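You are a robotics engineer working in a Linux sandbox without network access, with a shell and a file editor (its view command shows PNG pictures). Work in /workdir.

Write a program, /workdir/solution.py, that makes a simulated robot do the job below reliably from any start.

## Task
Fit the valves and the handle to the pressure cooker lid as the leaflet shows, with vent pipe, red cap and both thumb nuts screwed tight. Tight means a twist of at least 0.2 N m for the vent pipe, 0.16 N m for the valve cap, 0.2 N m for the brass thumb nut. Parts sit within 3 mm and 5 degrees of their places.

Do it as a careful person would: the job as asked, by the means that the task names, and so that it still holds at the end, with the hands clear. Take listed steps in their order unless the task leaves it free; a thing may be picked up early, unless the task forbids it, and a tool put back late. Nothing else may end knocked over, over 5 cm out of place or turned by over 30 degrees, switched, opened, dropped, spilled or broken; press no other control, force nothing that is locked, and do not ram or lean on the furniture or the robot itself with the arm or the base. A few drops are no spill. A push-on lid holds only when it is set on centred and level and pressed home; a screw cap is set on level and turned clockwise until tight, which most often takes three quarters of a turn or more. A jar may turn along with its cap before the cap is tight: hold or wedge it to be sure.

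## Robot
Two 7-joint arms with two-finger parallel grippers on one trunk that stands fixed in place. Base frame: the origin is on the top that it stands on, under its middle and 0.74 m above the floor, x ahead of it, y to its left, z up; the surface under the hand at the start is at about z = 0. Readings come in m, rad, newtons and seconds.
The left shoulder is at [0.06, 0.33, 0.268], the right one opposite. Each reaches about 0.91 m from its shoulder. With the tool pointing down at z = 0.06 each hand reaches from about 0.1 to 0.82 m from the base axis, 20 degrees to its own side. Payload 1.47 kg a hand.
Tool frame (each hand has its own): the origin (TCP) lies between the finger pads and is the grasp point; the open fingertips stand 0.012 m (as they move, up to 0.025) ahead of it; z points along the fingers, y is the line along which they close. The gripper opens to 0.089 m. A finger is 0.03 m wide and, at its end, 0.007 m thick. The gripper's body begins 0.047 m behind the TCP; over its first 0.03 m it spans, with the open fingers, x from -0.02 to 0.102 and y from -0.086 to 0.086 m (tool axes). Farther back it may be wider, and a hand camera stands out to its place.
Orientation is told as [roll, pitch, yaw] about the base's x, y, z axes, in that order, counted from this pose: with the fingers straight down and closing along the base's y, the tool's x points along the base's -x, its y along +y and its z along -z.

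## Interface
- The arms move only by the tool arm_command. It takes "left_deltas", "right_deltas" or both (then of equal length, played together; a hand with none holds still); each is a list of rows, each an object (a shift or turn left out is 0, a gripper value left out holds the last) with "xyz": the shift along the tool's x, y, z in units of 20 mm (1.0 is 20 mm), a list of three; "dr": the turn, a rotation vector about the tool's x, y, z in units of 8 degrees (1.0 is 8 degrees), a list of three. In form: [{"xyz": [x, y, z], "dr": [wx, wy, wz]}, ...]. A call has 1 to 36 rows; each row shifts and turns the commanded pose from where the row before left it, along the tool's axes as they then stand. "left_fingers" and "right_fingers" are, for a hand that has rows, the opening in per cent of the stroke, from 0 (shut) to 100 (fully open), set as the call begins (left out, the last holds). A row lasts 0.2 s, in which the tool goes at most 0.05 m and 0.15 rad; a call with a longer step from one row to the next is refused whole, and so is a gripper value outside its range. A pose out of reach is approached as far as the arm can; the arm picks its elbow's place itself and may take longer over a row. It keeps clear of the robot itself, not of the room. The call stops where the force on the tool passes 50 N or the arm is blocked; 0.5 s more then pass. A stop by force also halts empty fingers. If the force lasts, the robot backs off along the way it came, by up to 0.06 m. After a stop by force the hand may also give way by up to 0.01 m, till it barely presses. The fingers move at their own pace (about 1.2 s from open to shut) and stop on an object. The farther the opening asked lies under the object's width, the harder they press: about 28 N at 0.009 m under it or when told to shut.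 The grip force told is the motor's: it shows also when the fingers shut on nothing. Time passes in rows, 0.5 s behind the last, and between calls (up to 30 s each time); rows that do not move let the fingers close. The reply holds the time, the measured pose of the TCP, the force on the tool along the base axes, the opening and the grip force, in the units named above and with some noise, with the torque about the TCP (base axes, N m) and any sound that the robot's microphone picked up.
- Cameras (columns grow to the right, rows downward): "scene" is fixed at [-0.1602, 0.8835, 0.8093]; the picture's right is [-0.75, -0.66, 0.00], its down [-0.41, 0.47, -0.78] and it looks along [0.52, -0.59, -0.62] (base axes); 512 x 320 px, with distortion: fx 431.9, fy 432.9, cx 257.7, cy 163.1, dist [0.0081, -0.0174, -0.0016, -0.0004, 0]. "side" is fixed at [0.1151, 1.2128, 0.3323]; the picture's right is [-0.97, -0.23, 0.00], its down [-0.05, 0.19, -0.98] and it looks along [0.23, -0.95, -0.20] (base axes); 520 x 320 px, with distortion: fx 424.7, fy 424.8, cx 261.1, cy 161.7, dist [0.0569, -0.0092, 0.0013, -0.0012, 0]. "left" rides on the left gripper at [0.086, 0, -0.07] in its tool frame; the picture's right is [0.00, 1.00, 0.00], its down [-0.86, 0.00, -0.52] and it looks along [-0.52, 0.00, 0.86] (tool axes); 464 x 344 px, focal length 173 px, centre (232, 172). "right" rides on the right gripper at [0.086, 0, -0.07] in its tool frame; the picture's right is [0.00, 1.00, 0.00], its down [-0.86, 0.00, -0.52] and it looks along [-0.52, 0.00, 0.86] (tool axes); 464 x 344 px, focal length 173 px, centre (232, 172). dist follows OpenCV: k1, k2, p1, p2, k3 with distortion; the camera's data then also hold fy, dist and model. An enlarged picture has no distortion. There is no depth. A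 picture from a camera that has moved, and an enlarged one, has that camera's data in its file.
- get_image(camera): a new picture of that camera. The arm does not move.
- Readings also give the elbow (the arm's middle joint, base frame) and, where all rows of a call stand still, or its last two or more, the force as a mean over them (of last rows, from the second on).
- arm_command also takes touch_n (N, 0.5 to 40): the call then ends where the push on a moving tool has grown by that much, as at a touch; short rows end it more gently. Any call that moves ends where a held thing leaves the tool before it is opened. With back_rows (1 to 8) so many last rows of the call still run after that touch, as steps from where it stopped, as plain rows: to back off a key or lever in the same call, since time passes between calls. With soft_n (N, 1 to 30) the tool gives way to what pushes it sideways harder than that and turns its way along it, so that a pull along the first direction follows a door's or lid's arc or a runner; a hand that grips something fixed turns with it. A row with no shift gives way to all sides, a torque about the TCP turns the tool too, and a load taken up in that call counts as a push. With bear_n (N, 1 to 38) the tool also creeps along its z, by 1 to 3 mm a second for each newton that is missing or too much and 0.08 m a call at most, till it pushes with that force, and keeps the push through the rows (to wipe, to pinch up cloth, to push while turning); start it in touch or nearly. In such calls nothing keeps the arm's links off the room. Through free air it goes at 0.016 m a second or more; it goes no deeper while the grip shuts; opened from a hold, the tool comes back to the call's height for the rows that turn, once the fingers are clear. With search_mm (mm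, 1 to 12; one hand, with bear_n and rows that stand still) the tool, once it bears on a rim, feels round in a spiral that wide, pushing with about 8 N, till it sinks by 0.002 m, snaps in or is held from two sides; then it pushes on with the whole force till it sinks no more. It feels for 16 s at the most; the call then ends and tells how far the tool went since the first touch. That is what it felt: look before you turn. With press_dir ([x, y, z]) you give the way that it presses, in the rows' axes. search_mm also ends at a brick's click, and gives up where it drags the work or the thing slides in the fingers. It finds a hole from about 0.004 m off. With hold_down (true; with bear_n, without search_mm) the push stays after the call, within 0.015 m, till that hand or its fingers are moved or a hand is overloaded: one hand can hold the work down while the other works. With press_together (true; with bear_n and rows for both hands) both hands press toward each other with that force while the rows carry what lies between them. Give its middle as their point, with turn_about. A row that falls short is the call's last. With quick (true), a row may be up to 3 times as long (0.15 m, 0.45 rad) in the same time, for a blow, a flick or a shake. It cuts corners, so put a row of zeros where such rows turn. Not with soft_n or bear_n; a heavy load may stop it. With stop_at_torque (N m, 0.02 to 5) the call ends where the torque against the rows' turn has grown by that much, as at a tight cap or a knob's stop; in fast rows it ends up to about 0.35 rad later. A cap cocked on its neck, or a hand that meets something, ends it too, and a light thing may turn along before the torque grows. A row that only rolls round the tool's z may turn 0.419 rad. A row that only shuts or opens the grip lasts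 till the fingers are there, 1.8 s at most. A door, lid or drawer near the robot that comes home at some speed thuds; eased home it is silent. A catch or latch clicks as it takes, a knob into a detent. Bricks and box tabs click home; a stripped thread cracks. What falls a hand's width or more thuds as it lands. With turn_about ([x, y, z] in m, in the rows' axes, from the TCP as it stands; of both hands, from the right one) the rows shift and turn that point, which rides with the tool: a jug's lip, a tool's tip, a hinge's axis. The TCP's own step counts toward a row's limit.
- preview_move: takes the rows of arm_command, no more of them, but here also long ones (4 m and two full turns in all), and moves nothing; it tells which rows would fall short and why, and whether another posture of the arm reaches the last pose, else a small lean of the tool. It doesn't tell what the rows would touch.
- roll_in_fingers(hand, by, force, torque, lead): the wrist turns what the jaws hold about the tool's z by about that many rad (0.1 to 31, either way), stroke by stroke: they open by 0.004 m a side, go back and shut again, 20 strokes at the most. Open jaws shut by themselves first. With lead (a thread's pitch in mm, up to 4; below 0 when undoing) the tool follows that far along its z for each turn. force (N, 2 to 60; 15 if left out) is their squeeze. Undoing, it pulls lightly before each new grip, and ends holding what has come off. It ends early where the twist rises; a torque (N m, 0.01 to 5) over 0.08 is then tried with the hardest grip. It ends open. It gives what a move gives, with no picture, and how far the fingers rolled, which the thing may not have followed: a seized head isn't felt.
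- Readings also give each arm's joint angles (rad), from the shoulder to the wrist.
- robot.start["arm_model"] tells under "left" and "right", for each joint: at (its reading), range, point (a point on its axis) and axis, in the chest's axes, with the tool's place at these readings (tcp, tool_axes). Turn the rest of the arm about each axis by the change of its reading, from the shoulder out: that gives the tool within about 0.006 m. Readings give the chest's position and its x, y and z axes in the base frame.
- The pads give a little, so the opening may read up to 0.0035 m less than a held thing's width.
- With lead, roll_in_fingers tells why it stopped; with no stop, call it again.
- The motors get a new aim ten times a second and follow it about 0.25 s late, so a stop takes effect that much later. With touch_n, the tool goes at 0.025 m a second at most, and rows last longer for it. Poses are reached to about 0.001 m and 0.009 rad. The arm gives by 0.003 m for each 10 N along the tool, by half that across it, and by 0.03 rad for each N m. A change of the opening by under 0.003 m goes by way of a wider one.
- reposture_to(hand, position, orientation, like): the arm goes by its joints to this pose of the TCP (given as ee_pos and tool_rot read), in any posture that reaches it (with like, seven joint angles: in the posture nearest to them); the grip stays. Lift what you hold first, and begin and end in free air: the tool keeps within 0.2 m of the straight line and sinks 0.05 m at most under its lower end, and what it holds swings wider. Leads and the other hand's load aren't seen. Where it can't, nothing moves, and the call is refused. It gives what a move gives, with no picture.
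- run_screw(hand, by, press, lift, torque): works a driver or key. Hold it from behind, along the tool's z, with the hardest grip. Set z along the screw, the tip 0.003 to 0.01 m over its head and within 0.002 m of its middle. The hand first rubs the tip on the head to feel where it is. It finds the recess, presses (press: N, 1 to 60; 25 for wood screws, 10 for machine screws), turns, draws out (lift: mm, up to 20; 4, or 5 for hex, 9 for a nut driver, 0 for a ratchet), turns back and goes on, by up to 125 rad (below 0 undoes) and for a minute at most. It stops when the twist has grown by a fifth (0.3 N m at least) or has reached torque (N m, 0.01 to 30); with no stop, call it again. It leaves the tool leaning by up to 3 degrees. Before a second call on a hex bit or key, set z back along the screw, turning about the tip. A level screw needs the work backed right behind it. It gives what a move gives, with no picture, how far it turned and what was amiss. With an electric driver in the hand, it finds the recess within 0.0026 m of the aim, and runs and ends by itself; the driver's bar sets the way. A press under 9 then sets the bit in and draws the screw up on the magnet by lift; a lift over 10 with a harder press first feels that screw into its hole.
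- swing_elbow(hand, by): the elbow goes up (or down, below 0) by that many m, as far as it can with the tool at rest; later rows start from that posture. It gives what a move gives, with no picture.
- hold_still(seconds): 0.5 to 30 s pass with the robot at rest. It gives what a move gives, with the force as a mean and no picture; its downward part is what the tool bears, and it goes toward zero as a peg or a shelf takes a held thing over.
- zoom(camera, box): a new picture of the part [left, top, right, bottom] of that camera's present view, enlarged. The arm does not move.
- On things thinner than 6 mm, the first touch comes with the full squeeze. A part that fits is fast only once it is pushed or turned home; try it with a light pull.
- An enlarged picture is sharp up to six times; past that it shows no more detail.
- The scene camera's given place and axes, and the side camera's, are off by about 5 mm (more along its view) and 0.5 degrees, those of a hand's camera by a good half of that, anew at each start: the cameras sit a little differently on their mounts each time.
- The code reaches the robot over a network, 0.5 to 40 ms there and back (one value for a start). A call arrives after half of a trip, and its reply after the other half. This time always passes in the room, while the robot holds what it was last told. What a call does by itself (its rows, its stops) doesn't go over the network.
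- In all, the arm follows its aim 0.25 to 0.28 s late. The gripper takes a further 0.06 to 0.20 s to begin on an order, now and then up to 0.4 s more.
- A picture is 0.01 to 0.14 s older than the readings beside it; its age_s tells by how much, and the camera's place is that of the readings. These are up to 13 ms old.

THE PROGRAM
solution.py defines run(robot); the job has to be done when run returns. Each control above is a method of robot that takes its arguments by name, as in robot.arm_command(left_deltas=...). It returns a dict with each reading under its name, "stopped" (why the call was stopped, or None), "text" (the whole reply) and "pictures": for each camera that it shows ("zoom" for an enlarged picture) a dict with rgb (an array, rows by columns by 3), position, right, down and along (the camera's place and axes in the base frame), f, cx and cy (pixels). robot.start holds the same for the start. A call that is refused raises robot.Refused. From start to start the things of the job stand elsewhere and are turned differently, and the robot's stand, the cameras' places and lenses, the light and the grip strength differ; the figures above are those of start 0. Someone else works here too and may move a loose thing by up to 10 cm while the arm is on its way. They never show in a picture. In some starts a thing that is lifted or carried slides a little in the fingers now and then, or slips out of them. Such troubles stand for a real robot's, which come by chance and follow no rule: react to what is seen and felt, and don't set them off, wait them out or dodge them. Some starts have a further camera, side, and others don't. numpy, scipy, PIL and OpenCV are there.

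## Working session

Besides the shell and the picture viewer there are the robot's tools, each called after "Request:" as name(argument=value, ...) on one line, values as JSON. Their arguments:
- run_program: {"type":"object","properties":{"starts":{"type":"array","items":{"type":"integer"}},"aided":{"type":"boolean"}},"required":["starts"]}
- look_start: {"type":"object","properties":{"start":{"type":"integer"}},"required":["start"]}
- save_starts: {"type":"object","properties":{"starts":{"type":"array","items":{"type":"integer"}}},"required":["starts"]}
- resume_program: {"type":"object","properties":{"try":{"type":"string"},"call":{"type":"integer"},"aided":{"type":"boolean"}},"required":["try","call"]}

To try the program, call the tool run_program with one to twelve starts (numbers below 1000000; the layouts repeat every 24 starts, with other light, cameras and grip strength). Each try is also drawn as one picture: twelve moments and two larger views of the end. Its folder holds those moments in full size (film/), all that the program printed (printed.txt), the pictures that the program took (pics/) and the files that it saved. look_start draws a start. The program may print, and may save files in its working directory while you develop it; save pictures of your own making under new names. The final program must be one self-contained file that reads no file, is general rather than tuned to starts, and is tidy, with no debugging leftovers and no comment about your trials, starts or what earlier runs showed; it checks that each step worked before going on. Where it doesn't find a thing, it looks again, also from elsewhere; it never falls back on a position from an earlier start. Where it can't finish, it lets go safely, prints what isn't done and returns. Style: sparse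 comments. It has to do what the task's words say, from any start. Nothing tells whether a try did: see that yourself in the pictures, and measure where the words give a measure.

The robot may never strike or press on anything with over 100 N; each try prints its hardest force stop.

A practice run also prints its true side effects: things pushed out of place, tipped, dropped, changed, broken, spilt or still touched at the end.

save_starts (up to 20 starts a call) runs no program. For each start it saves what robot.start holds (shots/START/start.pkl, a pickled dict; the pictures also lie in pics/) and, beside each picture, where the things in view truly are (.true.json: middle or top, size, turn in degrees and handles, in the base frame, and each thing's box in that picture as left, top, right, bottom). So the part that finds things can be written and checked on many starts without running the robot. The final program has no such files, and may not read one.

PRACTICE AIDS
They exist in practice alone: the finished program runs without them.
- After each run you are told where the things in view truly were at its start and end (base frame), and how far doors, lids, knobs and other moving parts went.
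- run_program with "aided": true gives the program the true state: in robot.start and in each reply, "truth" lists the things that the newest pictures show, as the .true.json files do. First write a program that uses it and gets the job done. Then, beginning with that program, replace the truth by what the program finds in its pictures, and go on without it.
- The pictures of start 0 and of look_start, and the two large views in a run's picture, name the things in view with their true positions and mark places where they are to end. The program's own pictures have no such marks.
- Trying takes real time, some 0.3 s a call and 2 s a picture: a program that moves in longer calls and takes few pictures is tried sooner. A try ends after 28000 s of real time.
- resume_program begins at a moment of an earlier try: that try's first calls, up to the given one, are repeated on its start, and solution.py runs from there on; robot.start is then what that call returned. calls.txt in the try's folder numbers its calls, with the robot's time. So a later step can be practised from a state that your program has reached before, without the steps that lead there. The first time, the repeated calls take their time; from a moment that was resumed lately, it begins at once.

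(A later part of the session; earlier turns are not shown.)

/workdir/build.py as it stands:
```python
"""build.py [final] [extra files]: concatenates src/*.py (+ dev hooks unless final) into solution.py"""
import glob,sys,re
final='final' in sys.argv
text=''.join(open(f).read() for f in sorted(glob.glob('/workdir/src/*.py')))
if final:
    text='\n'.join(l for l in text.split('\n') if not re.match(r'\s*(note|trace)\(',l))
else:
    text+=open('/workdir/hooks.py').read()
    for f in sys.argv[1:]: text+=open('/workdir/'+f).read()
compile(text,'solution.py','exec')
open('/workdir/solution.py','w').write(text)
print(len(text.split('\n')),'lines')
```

```bash
cd /workdir; cat src/j_find.py; python3 build.py final; grep -n "#" solution.py | grep -v -- "-----" | cut -c1-170; grep -n -i "truth\|trace\|note(\|open(\|pickle\|print(" solution.py
```

```text
# ---------------------------------------------------------------- finding loose things

# colour, the parts that have it, the gap within one spot, and the least and greatest radius of a spot
LOOKS = [("red", {"washer", "cap"}, 0.008, 0, 0.05), ("brass", {"nut", "plunger"}, 0.008, 0, 0.05),
         ("plain", {"handle"}, 0.04, 0.035, 0.2), ("plain", {"vent pipe", "weight"}, 0.008, 0, 0.05)]
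COLOUR = {kind: colour for colour, kinds, *_ in LOOKS for kind in kinds}
Spot = namedtuple("Spot", "kinds middle radius")


def grown(mask, radius):
    return cv2.distanceTransform((mask == 0).astype(np.uint8), cv2.DIST_L2, 3) <= radius


def opened(mask, radius):
    return grown(~grown(mask == 0, radius), radius)


def colours(view, room):
    """Masks of the pixels of each colour, and of the lid."""
    c, lid = chroma(view.rgb), view.silhouette(LID.pieces, room.lid)
    scale = view.f[0] / max(view.pose.p[2], 0.05)
    inner = ~grown(~lid, 0.006 * scale)
    red, yellow = np.moveaxis(c - np.where(inner[..., None], view.grey + 0.1, view.wood), -1, 0)
    plain = c[..., 0] < 0.55 * view.wood[0] + 0.45 * view.grey[0]
    light = view.smooth[..., 1]
    step = max(1, int(0.004 * scale))
    around = cv2.medianBlur(np.clip(light[::step, ::step] * 45, 0, 255).astype(np.uint8), 15) / 45
    shade = cv2.resize(around, tuple(view.size)) - light
    gleam = (view.rgb[..., :2].min(2) > 240) & ~lid
    masks = {"red": (c[..., 0] > view.wood[0] + 0.25) & (c[..., 1] < view.wood[1] + 0.12),
             "brass": (yellow > 0.36) | gleam}
    dark = (shade > 0.45) | (light < np.percentile(light[inner], 70) - 0.9 if inner.any() else False)
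    masks["plain"] = np.where(grown(lid, 0.003 * scale), dark & inner & (red < 0.1) & (yellow < 0.2),
                              plain | (shade > 0.6) & (red < 0) & (yellow < 0.1))
    return masks, lid


class Search:
    """Which parts of the table have been looked over, and what stood out there."""
    CELL = 0.0025

    def __init__(self, room, near, radius):
        self.room = room
        x, y = np.meshgrid(np.arange(-0.35, 1.05, self.CELL), np.arange(-1.1, 1.1, self.CELL), indexing="ij")
        self.points = np.dstack([x, y, np.full_like(x, 0.012)])
        self.points[room.from_lid(self.points) < 0.135, 2] += LID.height
        self.seen = np.zeros(x.shape)
        self.coarse = self.points[::8, ::8].reshape(-1, 3)
        away = np.linalg.norm((self.coarse - near)[:, :2], axis=1)
        self.weight = (0.05 + (away < radius) + np.exp(-away / radius)) * room.on_table(self.coarse)
        self.weight *= LEAFLET.distance(room.leaflet.inverse()(self.coarse)) > 0

    def prospect(self, camera, balls):
        """How much a camera would add to what has been seen of each place."""
        x, y, z = camera.inverse()(self.coarse).T
        ray = self.coarse - camera.p
        distance = np.linalg.norm(ray, axis=1)
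        gain = self.weight * np.maximum(0, np.clip(0.45 / distance, 0, 1) ** 2 - 1.3 * self.seen[::8, ::8].ravel())
        gain *= (np.abs(x) < 1.2 * z) & (y > -0.9 * z) & (y < 0.1 * z) & (ray[:, 2] < -0.55 * distance)
        some, centres = gain > 0, balls[:, :3] - camera.p
        along = np.clip(unit(ray[some]) @ centres.T, 0, distance[some, None])
        gain[some] *= ((centres ** 2).sum(1) - along ** 2 > (balls[:, 3] + 0.01) ** 2).all(1)
        return gain

    def next_course(self, arms):
        """The way to the most telling wide view, or None if little is left to see."""
        rated = []
        for arm in arms:
            balls = np.vstack([MAST[:16], arm.chain.column, arm.other.chain.column, arm.other.balls()[::2]])
            for azimuth in np.radians(np.arange(-120, 121, 20) + 20 * arm.whim()):
                for radius in 0.22, 0.34, 0.46, 0.58:
                    spot = arm.chain.shoulder * [1, 1, 0] + about_z(azimuth) @ [radius, 0, 0.24]
                    for yaw in azimuth + np.radians([60, 100, 140, 180, 220, 260, 300]):
                        pose = tool_pose(spot, yaw)
                        gain = self.prospect(pose @ HAND_CAMERA, balls)
                        rated.append((gain.sum() / (2 + np.linalg.norm(arm.pose.p - spot)), arm, pose, gain))
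        for merit, arm, pose, gain in sorted(rated, key=lambda r: -r[0]):
            course = merit > 0.1 and arm.best([(0, [pose])], arm.width)
            if course:
                self.weight[gain > 0] *= 0.4
                return course
        return None

    def spots(self, view):
        room, cells = self.room, 1 / self.CELL
        ray = self.points - view.pose.p
        distance = np.linalg.norm(ray, axis=2)
        uv = view.pixel(self.points)
        shown = view.shows(uv, 2) & (ray[..., 2] < -0.5 * distance) & (view.depth(self.points) > 0.4 * distance)
        masks, lid = colours(view, room)
        known = view.silhouette(LEAFLET.pieces, room.leaflet)
        for shape, pose in room.on_lid.values():
            known |= view.silhouette(shape.pieces, room.lid @ pose)

        def mapped(mask):
            return (view.sample(mask.astype(np.uint8), uv) > 0) & shown

        lid, known = mapped(lid), grown(mapped(known), 0.006 * cells)
        masks = {colour: mapped(mask) for colour, mask in masks.items()}
        bulky = opened(masks["plain"] | ~shown | lid, 0.026 * cells) & ~lid
        slope = np.hypot(cv2.Sobel(view.smooth, -1, 1, 0), cv2.Sobel(view.smooth, -1, 0, 1)).max(2) / 8
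        edges = mapped(slope > 0.13)
        masks["plain"] &= grown(edges, 0.01 * cells)
        masks["plain"] |= grown(edges & ~known, 0.004 * cells) & (room.from_lid(self.points) < 0.11)
        wood = shown & ~lid & ~np.any(list(masks.values()), axis=0)
        free = shown & ~grown(bulky, 0.004 * cells) & ~known & room.on_table(self.points, -0.01)
        self.seen = np.maximum(self.seen, ~grown(~free, 0.008 * cells) * np.clip(0.45 / distance, 0, 1) ** 2)
        found = []
        for colour, kinds, gap, least, most in LOOKS:
            mask = opened(masks[colour] & free, 1.5) if colour == "plain" else masks[colour] & free
            count, labels = cv2.connectedComponents(grown(mask, gap / 2 * cells).astype(np.uint8))
            for k in range(1, count):
                points = self.points[mask & (labels == k)]
                ring = grown(labels == k, 0.008 * cells) & (labels != k)
                middle = (points.min(0) + points.max(0)) / 2
                radius = np.linalg.norm(points - middle, axis=1).max()
                if len(points) >= 5 and least < radius < most and (wood | lid)[ring].mean() > 0.45:
                    found.append(Spot(kinds, middle, radius))
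        return found


def rests(kind):
    """Ways in which a part may lie about."""
    if kind == "handle":
        return [about_z(a) @ turn([roll, 0, 0]) for a in np.radians(np.arange(0, 180, 5))
                for roll in np.radians([0, 90, -90, 180])]
    tilts = {"washer": [30], "nut": [30, 90], "vent pipe": [25, 90, 114]}.get(kind, [25, 90])
    turns = [about_z(a) @ about_y(np.radians(tilt)) for tilt in tilts for a in YAWS[::1 if tilt >= 90 else 3]]
    return [np.eye(3)] + [about_y(np.pi)] * (kind not in ("washer", "vent pipe")) + turns


def rating(view, masks, kind, pose):
    """Counts the edges that the picture bears out, and the part's colour within them but not round them, except for
    steel on the steel lid."""
    shape, mask = SHAPES[kind], masks[COLOUR[kind]]
    inside = view.silhouette(shape.pieces, pose)
    scale = view.f[0] / view.depth(pose(shape.middle))
    ring = grown(inside, 1.5 + 4 * MM * scale) & ~grown(inside, 1.5 + 1 * MM * scale) & (view.blind == 0)
    inside &= view.blind == 0
    if kind in ("vent pipe", "weight") and pose(shape.middle)[2] > LID.height:
        return view.support(shape, pose) + 0.25
    if not ring.any() or not inside.any() or mask[inside].mean() < 0.2:
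        return 0.0
    return view.support(shape, pose) + 0.5 * min(mask[inside].mean(), 0.6) - 0.5 * mask[ring].mean()


def lowered(view, shape, pose, level):
    """The pose that looks the same from the camera and rests at that height."""
    middle = pose(shape.middle)
    height = middle[2] - pose.p[2] + level - shape.lowest(pose.R)
    return pose.shifted(view.on_level(view.pixel(middle), height) - middle)


def squared(kind, pose):
    """The nearest pose that stands or lies true, if there is one close by."""
    shape, R = SHAPES[kind], pose.R
    if kind == "washer" and R[2, 2] < 0:
        R = R @ about_y(np.pi)
    flat = R[:, 1] if kind == "handle" else unit(np.cross(R[:, 2], np.cross(UP, R[:, 2])))
    for direction in R[:, 2], -R[:, 2], flat, -flat:
        if angle_between(direction, UP) < np.radians(8) and direction.any():
            R = aligning(direction, UP) @ R
            break
    return Pose(pose(shape.middle) - R @ shape.middle, R)


def candidates(view, kind, near, within, level):
    shape = SHAPES[kind]
    guesses = [lowered(view, shape, Pose(near - R @ shape.middle, R), level) for R in rests(kind)]
    found = slide(view, shape, guesses, within, 3)
    for way in 1, -1:
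        plumb = [guess for guess in guesses if way * guess.axis[2] > 0.999]
        found += slide(view, shape, plumb, within, 1) if plumb else []
    return [squared(kind, refine([view], shape, guess, LOOSE, reaches=(5, 3, 2, 2))) for guess in found]


def recognise(views, room, kinds, near, within):
    """The part that best explains one or two pictures round a point, and its rating."""
    masks, rated = [colours(view, room)[0] for view in views], []
    for kind, view in product(kinds, views):
        shape = SHAPES[kind]
        for level in room.levels(near, kind):
            for pose in candidates(view, kind, near, within, level):
                rest = lowered(view, shape, pose, level)
                if len(views) > 1:
                    pose = squared(kind, triangulate(views, shape, rest, 0.012))
                    aloft = pose.p[2] + shape.lowest(pose.R) - room.level(pose(shape.middle))
                    rest = pose if aloft > 4 * MM else pose.shifted(-aloft * UP)
                    pose = pose if aloft > -4 * MM else rest
                merit = np.mean([rating(v, mask, kind, pose) for v, mask in zip(views, masks)])
                boss_up = kind == "nut" and pose.axis[2] < -0.99  # an upright nut's outline would fit that as well
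                rated.append((merit + 0.06 * (pose.axis[2] > 0.999) + 0.18 * boss_up, Thing(kind, rest)))
    return max(rated, key=lambda r: r[0])


def board_under(view, washer):
    """The parts board, if the washer lies on its rib."""
    top = view.on_level(view.pixel(washer.middle), WASHER_ON_BOARD[2] + washer.shape.middle[2]) - washer.shape.middle
    guesses = [Pose(top - R @ WASHER_ON_BOARD, R) for R in map(about_z, np.radians(np.arange(0, 360, 4)))]
    fits = [refine([view], BOARD, guess, RESTING) for guess in slide(view, BOARD, guesses, 0.012)]
    return max(((view.support(BOARD, fit), Thing("board", fit)) for fit in fits), key=lambda r: r[0])
2196 lines
26:SETBACKS = Failed, ValueError, cv2.error  # the last two come from a fit that has nothing to work on
263:# marks: what is looked at to aim. Heights of the part's foot above the lid: where it meets its fitting, where it has
264:# entered, where it sits before any screwing, and where it ends.
275:TIGHT = 0.2  # N m
553:PAD_INSET = 1.5 * MM  # the pads end this far behind the fingertips
682:        self.snags = []  # closing lines along which the fingers have met something beside it
695:        self.keep_off = [np.zeros(3)]  # places near which nothing is put down
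819:APART = 0.026  # the least gap between the two arms
843:        self.load, self.gripped = None, 0.0  # a Thing whose pose is in the tool frame, and the opening round it
844:        self.bias = np.zeros(3)  # the camera's place tells the tool's a little better than its own reading
958:        if angle_between(self.pose.axis, -UP) > 0.3:  # the part may overhang slanted fingers
1214:# the width and the heights of the band for the pads, and heights for the fingertips
1441:# colour, the parts that have it, the gap within one spot, and the least and greatest radius of a spot
1629:                boss_up = kind == "nut" and pose.axis[2] < -0.99  # an upright nut's outline would fit that as well
1840:        self.height = height  # of the part, reckoned from the turns
1976:        if ray[2] > -0.45:  # so flat a view does not tell the distance
2020:        for push in 2, 5, 8:  # a part that has tilted in the fingers is set level by the table
2083:            if height() > step.enters and step.kind != "washer":  # a washer would tilt in the fingers
2190:        print(f"Not done: {left} ({failure}).")
2195:        print(f"The hands are not clear: {failure}.")
```

```bash
cd /workdir; python3 build.py final; python3 chk.py; cp solution.py final_038.py
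```

```text
2196 lines
undefined set()
unused {'run'}
attrs? {'enters', 'sits', 'pitch', 'Refused', 'meets', '_replace', 'fun'}
long []
```

Request:
run_program(starts=[136,137,138,139,140,141,142,143,144,145,146,147])

```text
start 136: the program ran to its end; ended at 833 s after 518 calls; force stops 0; side effects: none; picture: runs/038_start136/film.png
truly, at the start (base frame, m): cooker lid middle [0.384, -0.158, 0.03], turned 56.0 degrees; fibre washer middle [0.453, -0.439, 0.018], turned -23.0 degrees; pressure weight middle [0.596, -0.27, 0.019], turned 171.0 degrees; valve plunger middle [0.271, -0.332, 0.011], turned -97.0 degrees; lid handle middle [0.292, 0.058, 0.025], turned 47.0 degrees; vent pipe middle [0.612, -0.418, 0.02], turned -86.0 degrees; valve cap middle [0.666, -0.385, 0.016], turned -84.0 degrees; brass thumb nut middle [0.217, 0.08, 0.008], turned 114.0 degrees; brass thumb nut middle [0.113, 0.026, 0.008], turned -117.0 degrees; leaflet middle [0.609, 0.074, 0.133], turned -46.0 degrees; valve parts board middle [0.484, -0.482, 0.01], turned -23.0 degrees
truly, at the end (base frame, m): cooker lid middle [0.382, -0.158, 0.03], turned 57.0 degrees; fibre washer middle [0.309, -0.17, 0.038], turned -57.0 degrees; pressure weight middle [0.309, -0.169, 0.08], turned -163.0 degrees; valve plunger middle [0.364, -0.086, 0.05], turned -65.0 degrees; lid handle middle [0.411, -0.178, 0.061], turned 57.0 degrees; vent pipe middle [0.309, -0.169, 0.059], turned -98.0 degrees; valve cap middle [0.364, -0.086, 0.054], turned -36.0 degrees; brass thumb nut middle [0.364, -0.249, 0.051], turned 31.0 degrees; brass thumb nut middle [0.459, -0.106, 0.051], turned 103.0 degrees

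start 137: the program ran to its end; ended at 940 s after 565 calls; force stops 0; side effects: none; picture: runs/038_start137/film.png
truly, at the start (base frame, m): cooker lid middle [0.321, -0.252, 0.03], turned 140.0 degrees; fibre washer middle [0.545, -0.384, 0.018], turned -52.0 degrees; pressure weight middle [0.458, -0.521, 0.019], turned 120.0 degrees; valve plunger middle [0.459, -0.346, 0.006], turned -140.0 degrees; lid handle middle [0.175, -0.009, 0.025], turned 37.0 degrees; vent pipe middle [0.535, -0.471, 0.028], turned -79.0 degrees; valve cap middle [0.482, -0.627, 0.016], turned 108.0 degrees; brass thumb nut middle [0.121, 0.032, 0.008], turned -107.0 degrees; brass thumb nut middle [0.06, -0.202, 0.008], turned -145.0 degrees; leaflet middle [0.53, -0.022, 0.133], turned -41.0 degrees; valve parts board middle [0.551, -0.437, 0.01], turned -52.0 degrees
truly, at the end (base frame, m): cooker lid middle [0.321, -0.251, 0.03], turned 140.0 degrees; fibre washer middle [0.324, -0.326, 0.038], turned -79.0 degrees; pressure weight middle [0.323, -0.325, 0.08], turned 155.0 degrees; lid handle middle [0.343, -0.224, 0.061], turned 140.0 degrees; vent pipe middle [0.324, -0.325, 0.059], turned -86.0 degrees; valve cap middle [0.247, -0.261, 0.054], turned -165.0 degrees; brass thumb nut middle [0.278, -0.169, 0.051], turned -90.0 degrees; brass thumb nut middle [0.409, -0.28, 0.051], turned 8.0 degrees; leaflet middle [0.53, -0.022, 0.133], turned -41.0 degrees

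start 138: the program ran to its end; ended at 873 s after 516 calls; force stops 0; side effects: none; picture: runs/038_start138/film.png
truly, at the start (base frame, m): cooker lid middle [0.329, -0.166, 0.03], turned 135.0 degrees; fibre washer middle [0.48, -0.408, 0.018], turned -73.0 degrees; pressure weight middle [0.52, -0.334, 0.019], turned -93.0 degrees; valve plunger middle [0.471, -0.309, 0.011], turned -7.0 degrees; lid handle middle [0.157, 0.111, 0.025], turned -56.0 degrees; vent pipe middle [0.19, -0.312, 0.02], turned 107.0 degrees; valve cap middle [0.566, -0.244, 0.016], turned -41.0 degrees; brass thumb nut middle [0.114, -0.217, 0.008], turned -138.0 degrees; brass thumb nut middle [0.18, -0.016, 0.008], turned 150.0 degrees; leaflet middle [0.546, 0.018, 0.133], turned -46.0 degrees; valve parts board middle [0.466, -0.459, 0.01], turned -73.0 degrees
truly, at the end (base frame, m): cooker lid middle [0.328, -0.166, 0.03], turned 135.0 degrees; fibre washer middle [0.324, -0.24, 0.038], turned -72.0 degrees; pressure weight middle [0.324, -0.241, 0.08], turned -77.0 degrees; valve plunger middle [0.253, -0.17, 0.05], turned 37.0 degrees; lid handle middle [0.351, -0.141, 0.061], turned 135.0 degrees; vent pipe middle [0.324, -0.24, 0.059], turned 71.0 degrees; valve cap middle [0.253, -0.17, 0.054], turned -21.0 degrees; brass thumb nut middle [0.291, -0.081, 0.051], turned -143.0 degrees; brass thumb nut middle [0.413, -0.202, 0.051], turned 148.0 degrees; valve parts board middle [0.466, -0.459, 0.01], turned -73.0 degrees

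start 139: the program ran to its end; ended at 867 s after 516 calls; force stops 0; side effects: none; picture: runs/038_start139/film.png
truly, at the start (base frame, m): cooker lid middle [0.352, 0.258, 0.03], turned 89.0 degrees; fibre washer middle [0.263, 0.041, 0.018], turned -96.0 degrees; pressure weight middle [0.031, 0.189, 0.019], turned 94.0 degrees; valve plunger middle [0.14, 0.108, 0.011], turned 45.0 degrees; lid handle middle [0.428, 0.515, 0.025], turned -17.0 degrees; vent pipe middle [0.098, 0.058, 0.02], turned -146.0 degrees; valve cap middle [0.248, -0.126, 0.016], turned 2.0 degrees; brass thumb nut middle [0.151, 0.452, 0.008], turned -41.0 degrees; brass thumb nut middle [0.231, 0.494, 0.008], turned 69.0 degrees; valve parts board middle [0.23, -0.001, 0.01], turned -96.0 degrees; leaflet middle [0.626, 0.231, 0.133], turned -92.0 degrees
truly, at the end (base frame, m): cooker lid middle [0.351, 0.257, 0.03], turned 90.0 degrees; fibre washer middle [0.295, 0.208, 0.038], turned -37.0 degrees; pressure weight middle [0.295, 0.207, 0.08], turned 19.0 degrees; valve plunger middle [0.296, 0.307, 0.05], turned 45.0 degrees; lid handle middle [0.386, 0.258, 0.061], turned -90.0 degrees; vent pipe middle [0.295, 0.208, 0.059], turned 177.0 degrees; valve cap middle [0.296, 0.308, 0.054], turned 29.0 degrees; brass thumb nut middle [0.386, 0.343, 0.051], turned -138.0 degrees; brass thumb nut middle [0.385, 0.171, 0.051], turned -38.0 degrees; valve parts board middle [0.23, -0.001, 0.01], turned -96.0 degrees; leaflet middle [0.626, 0.231, 0.133], turned -92.0 degrees

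start 140: the program ran to its end; ended at 772 s after 502 calls; force stops 0; side effects: none; picture: runs/038_start140/film.png
truly, at the start (base frame, m): cooker lid middle [0.281, 0.178, 0.03], turned -3.0 degrees; fibre washer middle [0.322, -0.035, 0.018], turned -91.0 degrees; pressure weight middle [0.382, -0.152, 0.019], turned 0.0 degrees; valve plunger middle [0.415, -0.036, 0.011], turned 33.0 degrees; lid handle middle [0.332, 0.527, 0.025], turned -52.0 degrees; vent pipe middle [0.119, -0.021, 0.02], turned 161.0 degrees; valve cap middle [0.235, -0.225, 0.016], turned 49.0 degrees; brass thumb nut middle [0.482, 0.311, 0.008], turned 85.0 degrees; brass thumb nut middle [0.461, 0.499, 0.008], turned 126.0 degrees; leaflet middle [0.649, 0.314, 0.133], turned -85.0 degrees; valve parts board middle [0.294, -0.08, 0.01], turned -91.0 degrees
truly, at the end (base frame, m): cooker lid middle [0.28, 0.179, 0.03], turned -4.0 degrees; fibre washer middle [0.233, 0.237, 0.038], turned -54.0 degrees; pressure weight middle [0.233, 0.236, 0.08], turned 39.0 degrees; valve plunger middle [0.333, 0.23, 0.05], turned 45.0 degrees; lid handle middle [0.278, 0.144, 0.061], turned -4.0 degrees; vent pipe middle [0.233, 0.237, 0.059], turned -157.0 degrees; valve cap middle [0.333, 0.231, 0.054], turned 109.0 degrees; brass thumb nut middle [0.363, 0.139, 0.051], turned 50.0 degrees; brass thumb nut middle [0.192, 0.149, 0.051], turned 16.0 degrees; leaflet middle [0.649, 0.314, 0.133], turned -85.0 degrees; valve parts board middle [0.294, -0.08, 0.01], turned -91.0 degrees

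start 141: the program ran to its end; ended at 808 s after 529 calls; force stops 0; side effects: none; picture: runs/038_start141/film.png
truly, at the start (base frame, m): cooker lid middle [0.323, -0.117, 0.03], turned -134.0 degrees; fibre washer middle [0.372, -0.368, 0.018], turned -45.0 degrees; pressure weight middle [0.558, -0.19, 0.019], turned -169.0 degrees; valve plunger middle [0.54, -0.281, 0.011], turned 163.0 degrees; lid handle middle [0.08, 0.116, 0.025], turned 111.0 degrees; vent pipe middle [0.581, -0.35, 0.02], turned -161.0 degrees; valve cap middle [0.304, -0.4, 0.024], turned -20.0 degrees; brass thumb nut middle [0.293, 0.155, 0.008], turned -86.0 degrees; brass thumb nut middle [0.218, 0.063, 0.008], turned -50.0 degrees; leaflet middle [0.591, 0.067, 0.133], turned -40.0 degrees; valve parts board middle [0.385, -0.42, 0.01], turned -45.0 degrees
truly, at the end (base frame, m): cooker lid middle [0.323, -0.116, 0.03], turned -134.0 degrees; fibre washer middle [0.398, -0.119, 0.038], turned -39.0 degrees; pressure weight middle [0.397, -0.118, 0.08], turned -152.0 degrees; lid handle middle [0.297, -0.091, 0.061], turned 46.0 degrees; vent pipe middle [0.397, -0.118, 0.059], turned -135.0 degrees; valve cap middle [0.328, -0.191, 0.054], turned 18.0 degrees; brass thumb nut middle [0.238, -0.154, 0.051], turned -161.0 degrees; brass thumb nut middle [0.357, -0.03, 0.051], turned -96.0 degrees; leaflet middle [0.591, 0.067, 0.133], turned -40.0 degrees; valve parts board middle [0.385, -0.42, 0.01], turned -45.0 degrees

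start 142: the program ran to its end; ended at 1016 s after 619 calls; force stops 0; side effects: none; picture: runs/038_start142/film.png
truly, at the start (base frame, m): cooker lid middle [0.285, 0.224, 0.03], turned 89.0 degrees; fibre washer middle [0.242, -0.015, 0.018], turned -93.0 degrees; pressure weight middle [0.061, -0.102, 0.019], turned -164.0 degrees; valve plunger middle [0.121, 0.043, 0.011], turned -116.0 degrees; lid handle middle [0.344, 0.435, 0.025], turned 179.0 degrees; vent pipe middle [0.199, -0.197, 0.02], turned 1.0 degrees; valve cap middle [0.173, -0.161, 0.014], turned 167.0 degrees; brass thumb nut middle [0.19, 0.418, 0.008], turned -13.0 degrees; brass thumb nut middle [0.285, 0.493, 0.008], turned -123.0 degrees; leaflet middle [0.565, 0.183, 0.133], turned -89.0 degrees; valve parts board middle [0.211, -0.059, 0.01], turned -93.0 degrees
truly, at the end (base frame, m): cooker lid middle [0.284, 0.225, 0.03], turned 88.0 degrees; fibre washer middle [0.227, 0.178, 0.038], turned -37.0 degrees; pressure weight middle [0.228, 0.178, 0.08], turned -106.0 degrees; valve plunger middle [0.231, 0.277, 0.05], turned -98.0 degrees; lid handle middle [0.32, 0.225, 0.061], turned 88.0 degrees; vent pipe middle [0.228, 0.177, 0.059], turned 23.0 degrees; valve cap middle [0.231, 0.277, 0.054], turned 0.0 degrees; brass thumb nut middle [0.322, 0.31, 0.051], turned -92.0 degrees; brass thumb nut middle [0.316, 0.138, 0.051], turned 144.0 degrees; valve parts board middle [0.211, -0.059, 0.01], turned -93.0 degrees

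start 143: the program ran to its end; ended at 799 s after 478 calls; force stops 0; side effects: none; picture: runs/038_start143/film.png
truly, at the start (base frame, m): cooker lid middle [0.357, -0.244, 0.03], turned 136.0 degrees; fibre washer middle [0.446, -0.445, 0.018], turned -38.0 degrees; pressure weight middle [0.657, -0.327, 0.019], turned -157.0 degrees; valve plunger middle [0.628, -0.497, 0.011], turned -42.0 degrees; lid handle middle [0.211, 0.055, 0.025], turned 114.0 degrees; vent pipe middle [0.565, -0.453, 0.02], turned -93.0 degrees; valve cap middle [0.415, -0.476, 0.024], turned 158.0 degrees; brass thumb nut middle [0.078, -0.241, 0.008], turned -117.0 degrees; brass thumb nut middle [0.129, -0.008, 0.008], turned -57.0 degrees; leaflet middle [0.622, -0.056, 0.133], turned -42.0 degrees; valve parts board middle [0.464, -0.494, 0.01], turned -38.0 degrees
truly, at the end (base frame, m): cooker lid middle [0.356, -0.244, 0.03], turned 136.0 degrees; fibre washer middle [0.354, -0.319, 0.038], turned -82.0 degrees; pressure weight middle [0.353, -0.319, 0.08], turned -156.0 degrees; valve plunger middle [0.281, -0.248, 0.05], turned -11.0 degrees; lid handle middle [0.381, -0.219, 0.061], turned -45.0 degrees; vent pipe middle [0.353, -0.318, 0.059], turned -143.0 degrees; valve cap middle [0.282, -0.248, 0.054], turned -152.0 degrees; brass thumb nut middle [0.319, -0.159, 0.051], turned 102.0 degrees; brass thumb nut middle [0.442, -0.279, 0.051], turned -122.0 degrees; valve parts board middle [0.463, -0.499, 0.01], turned -36.0 degrees; leaflet middle [0.622, -0.056, 0.133], turned -42.0 degrees

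start 144: the program ran to its end; ended at 870 s after 546 calls; force stops 0; side effects: none; picture: runs/038_start144/film.png
truly, at the start (base frame, m): cooker lid middle [0.383, 0.199, 0.03], turned 93.0 degrees; fibre washer middle [0.226, -0.053, 0.018], turned -96.0 degrees; pressure weight middle [0.482, -0.144, 0.019], turned 157.0 degrees; valve plunger middle [0.462, -0.021, 0.011], turned -110.0 degrees; lid handle middle [0.478, 0.586, 0.025], turned -55.0 degrees; vent pipe middle [0.424, -0.112, 0.02], turned 164.0 degrees; valve cap middle [0.186, 0.291, 0.016], turned 116.0 degrees; brass thumb nut middle [0.247, 0.399, 0.008], turned -4.0 degrees; brass thumb nut middle [0.352, 0.535, 0.008], turned 14.0 degrees; leaflet middle [0.673, 0.184, 0.133], turned -93.0 degrees; valve parts board middle [0.193, -0.095, 0.01], turned -96.0 degrees
truly, at the end (base frame, m): cooker lid middle [0.383, 0.199, 0.03], turned 94.0 degrees; fibre washer middle [0.331, 0.145, 0.038], turned -108.0 degrees; pressure weight middle [0.331, 0.145, 0.08], turned -169.0 degrees; valve plunger middle [0.325, 0.246, 0.05], turned 97.0 degrees; lid handle middle [0.418, 0.201, 0.061], turned -87.0 degrees; vent pipe middle [0.331, 0.146, 0.059], turned -168.0 degrees; valve cap middle [0.325, 0.245, 0.054], turned -113.0 degrees; brass thumb nut middle [0.412, 0.287, 0.051], turned -96.0 degrees; brass thumb nut middle [0.423, 0.115, 0.051], turned -74.0 degrees; leaflet middle [0.673, 0.184, 0.133], turned -93.0 degrees; valve parts board middle [0.193, -0.095, 0.01], turned -96.0 degrees

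start 145: the program ran to its end; ended at 805 s after 506 calls; force stops 0; side effects: none; picture: runs/038_start145/film.png
truly, at the start (base frame, m): cooker lid middle [0.383, -0.241, 0.03], turned 135.0 degrees; fibre washer middle [0.529, -0.376, 0.018], turned -45.0 degrees; pressure weight middle [0.369, -0.525, 0.019], turned -145.0 degrees; valve plunger middle [0.647, -0.42, 0.011], turned 41.0 degrees; lid handle middle [0.043, -0.2, 0.025], turned -135.0 degrees; vent pipe middle [0.599, -0.345, 0.02], turned 137.0 degrees; valve cap middle [0.637, -0.287, 0.016], turned 164.0 degrees; brass thumb nut middle [0.197, 0.148, 0.008], turned 130.0 degrees; brass thumb nut middle [0.178, 0.057, 0.008], turned -83.0 degrees; leaflet middle [0.622, 0.023, 0.133], turned -52.0 degrees; valve parts board middle [0.541, -0.428, 0.01], turned -45.0 degrees
truly, at the end (base frame, m): cooker lid middle [0.382, -0.241, 0.03], turned 135.0 degrees; fibre washer middle [0.379, -0.316, 0.038], turned -73.0 degrees; pressure weight middle [0.378, -0.315, 0.08], turned -115.0 degrees; lid handle middle [0.407, -0.217, 0.061], turned -45.0 degrees; vent pipe middle [0.379, -0.315, 0.059], turned 131.0 degrees; valve cap middle [0.308, -0.244, 0.054], turned -175.0 degrees; brass thumb nut middle [0.347, -0.155, 0.051], turned 37.0 degrees; brass thumb nut middle [0.468, -0.277, 0.051], turned -175.0 degrees; leaflet middle [0.622, 0.023, 0.133], turned -52.0 degrees; valve parts board middle [0.541, -0.428, 0.01], turned -45.0 degrees

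start 146: the program ran to its end; ended at 826 s after 521 calls; force stops 0; side effects: none; picture: runs/038_start146/film.png
truly, at the start (base frame, m): cooker lid middle [0.388, -0.136, 0.03], turned 131.0 degrees; fibre washer middle [0.536, -0.401, 0.018], turned -47.0 degrees; pressure weight middle [0.684, -0.399, 0.019], turned -72.0 degrees; valve plunger middle [0.637, -0.506, 0.011], turned -51.0 degrees; lid handle middle [0.164, 0.057, 0.025], turned 122.0 degrees; vent pipe middle [0.604, -0.312, 0.02], turned -118.0 degrees; valve cap middle [0.348, -0.401, 0.016], turned -19.0 degrees; brass thumb nut middle [0.142, -0.067, 0.008], turned 15.0 degrees; brass thumb nut middle [0.196, -0.229, 0.008], turned 2.0 degrees; valve parts board middle [0.547, -0.453, 0.01], turned -47.0 degrees; leaflet middle [0.586, 0.099, 0.133], turned -45.0 degrees
truly, at the end (base frame, m): cooker lid middle [0.387, -0.136, 0.03], turned 131.0 degrees; fibre washer middle [0.379, -0.21, 0.038], turned -51.0 degrees; pressure weight middle [0.378, -0.21, 0.08], turned -47.0 degrees; valve plunger middle [0.312, -0.134, 0.05], turned 3.0 degrees; lid handle middle [0.413, -0.112, 0.061], turned -49.0 degrees; vent pipe middle [0.379, -0.21, 0.059], turned -100.0 degrees; valve cap middle [0.313, -0.134, 0.054], turned 74.0 degrees; brass thumb nut middle [0.47, -0.178, 0.051], turned 40.0 degrees; brass thumb nut middle [0.357, -0.048, 0.051], turned 3.0 degrees; leaflet middle [0.586, 0.099, 0.133], turned -45.0 degrees; valve parts board middle [0.547, -0.453, 0.01], turned -47.0 degrees

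start 147: the program ran to its end; ended at 872 s after 542 calls; force stops 0; side effects: none; picture: runs/038_start147/film.png
truly, at the start (base frame, m): cooker lid middle [0.445, -0.174, 0.03], turned 135.0 degrees; fibre washer middle [0.501, -0.414, 0.018], turned -41.0 degrees; pressure weight middle [0.744, -0.206, 0.019], turned -91.0 degrees; valve plunger middle [0.73, -0.314, 0.011], turned -111.0 degrees; lid handle middle [0.215, 0.011, 0.025], turned -133.0 degrees; vent pipe middle [0.594, -0.379, 0.02], turned -147.0 degrees; valve cap middle [0.683, -0.419, 0.016], turned -55.0 degrees; brass thumb nut middle [0.217, -0.293, 0.008], turned 88.0 degrees; brass thumb nut middle [0.102, 0.022, 0.008], turned -122.0 degrees; leaflet middle [0.604, 0.043, 0.133], turned -45.0 degrees
truly, at the end (base frame, m): cooker lid middle [0.444, -0.173, 0.03], turned 135.0 degrees; fibre washer middle [0.441, -0.247, 0.038], turned -69.0 degrees; pressure weight middle [0.441, -0.247, 0.08], turned -67.0 degrees; valve plunger middle [0.37, -0.176, 0.05], turned -92.0 degrees; lid handle middle [0.469, -0.147, 0.061], turned 135.0 degrees; vent pipe middle [0.441, -0.247, 0.059], turned -132.0 degrees; valve cap middle [0.37, -0.176, 0.054], turned -1.0 degrees; brass thumb nut middle [0.53, -0.209, 0.051], turned 131.0 degrees; brass thumb nut middle [0.408, -0.087, 0.051], turned -109.0 degrees; leaflet middle [0.604, 0.043, 0.133], turned -45.0 degrees; valve parts board middle [0.516, -0.464, 0.01], turned -41.0 degrees
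```

```bash
cd /workdir; for f in runs/038_*/printed.txt; do echo "$f: $(cat $f)"; done; head -5 runs/038_start136/calls.txt; ls runs/038_start136
```

```text
runs/038_start136/printed.txt: 
runs/038_start137/printed.txt: 
runs/038_start138/printed.txt: 
runs/038_start139/printed.txt: 
runs/038_start140/printed.txt: 
runs/038_start141/printed.txt: 
runs/038_start142/printed.txt: 
runs/038_start143/printed.txt: 
runs/038_start144/printed.txt: 
runs/038_start145/printed.txt: 
runs/038_start146/printed.txt: 
runs/038_start147/printed.txt: 
1 5.1 s reposture_to
2 8.7 s reposture_to
3 9.7 s hold_still
4 9.7 s zoom
5 12.7 s reposture_to
calls.txt
film
film.png
pics
printed.txt
solution.py
```

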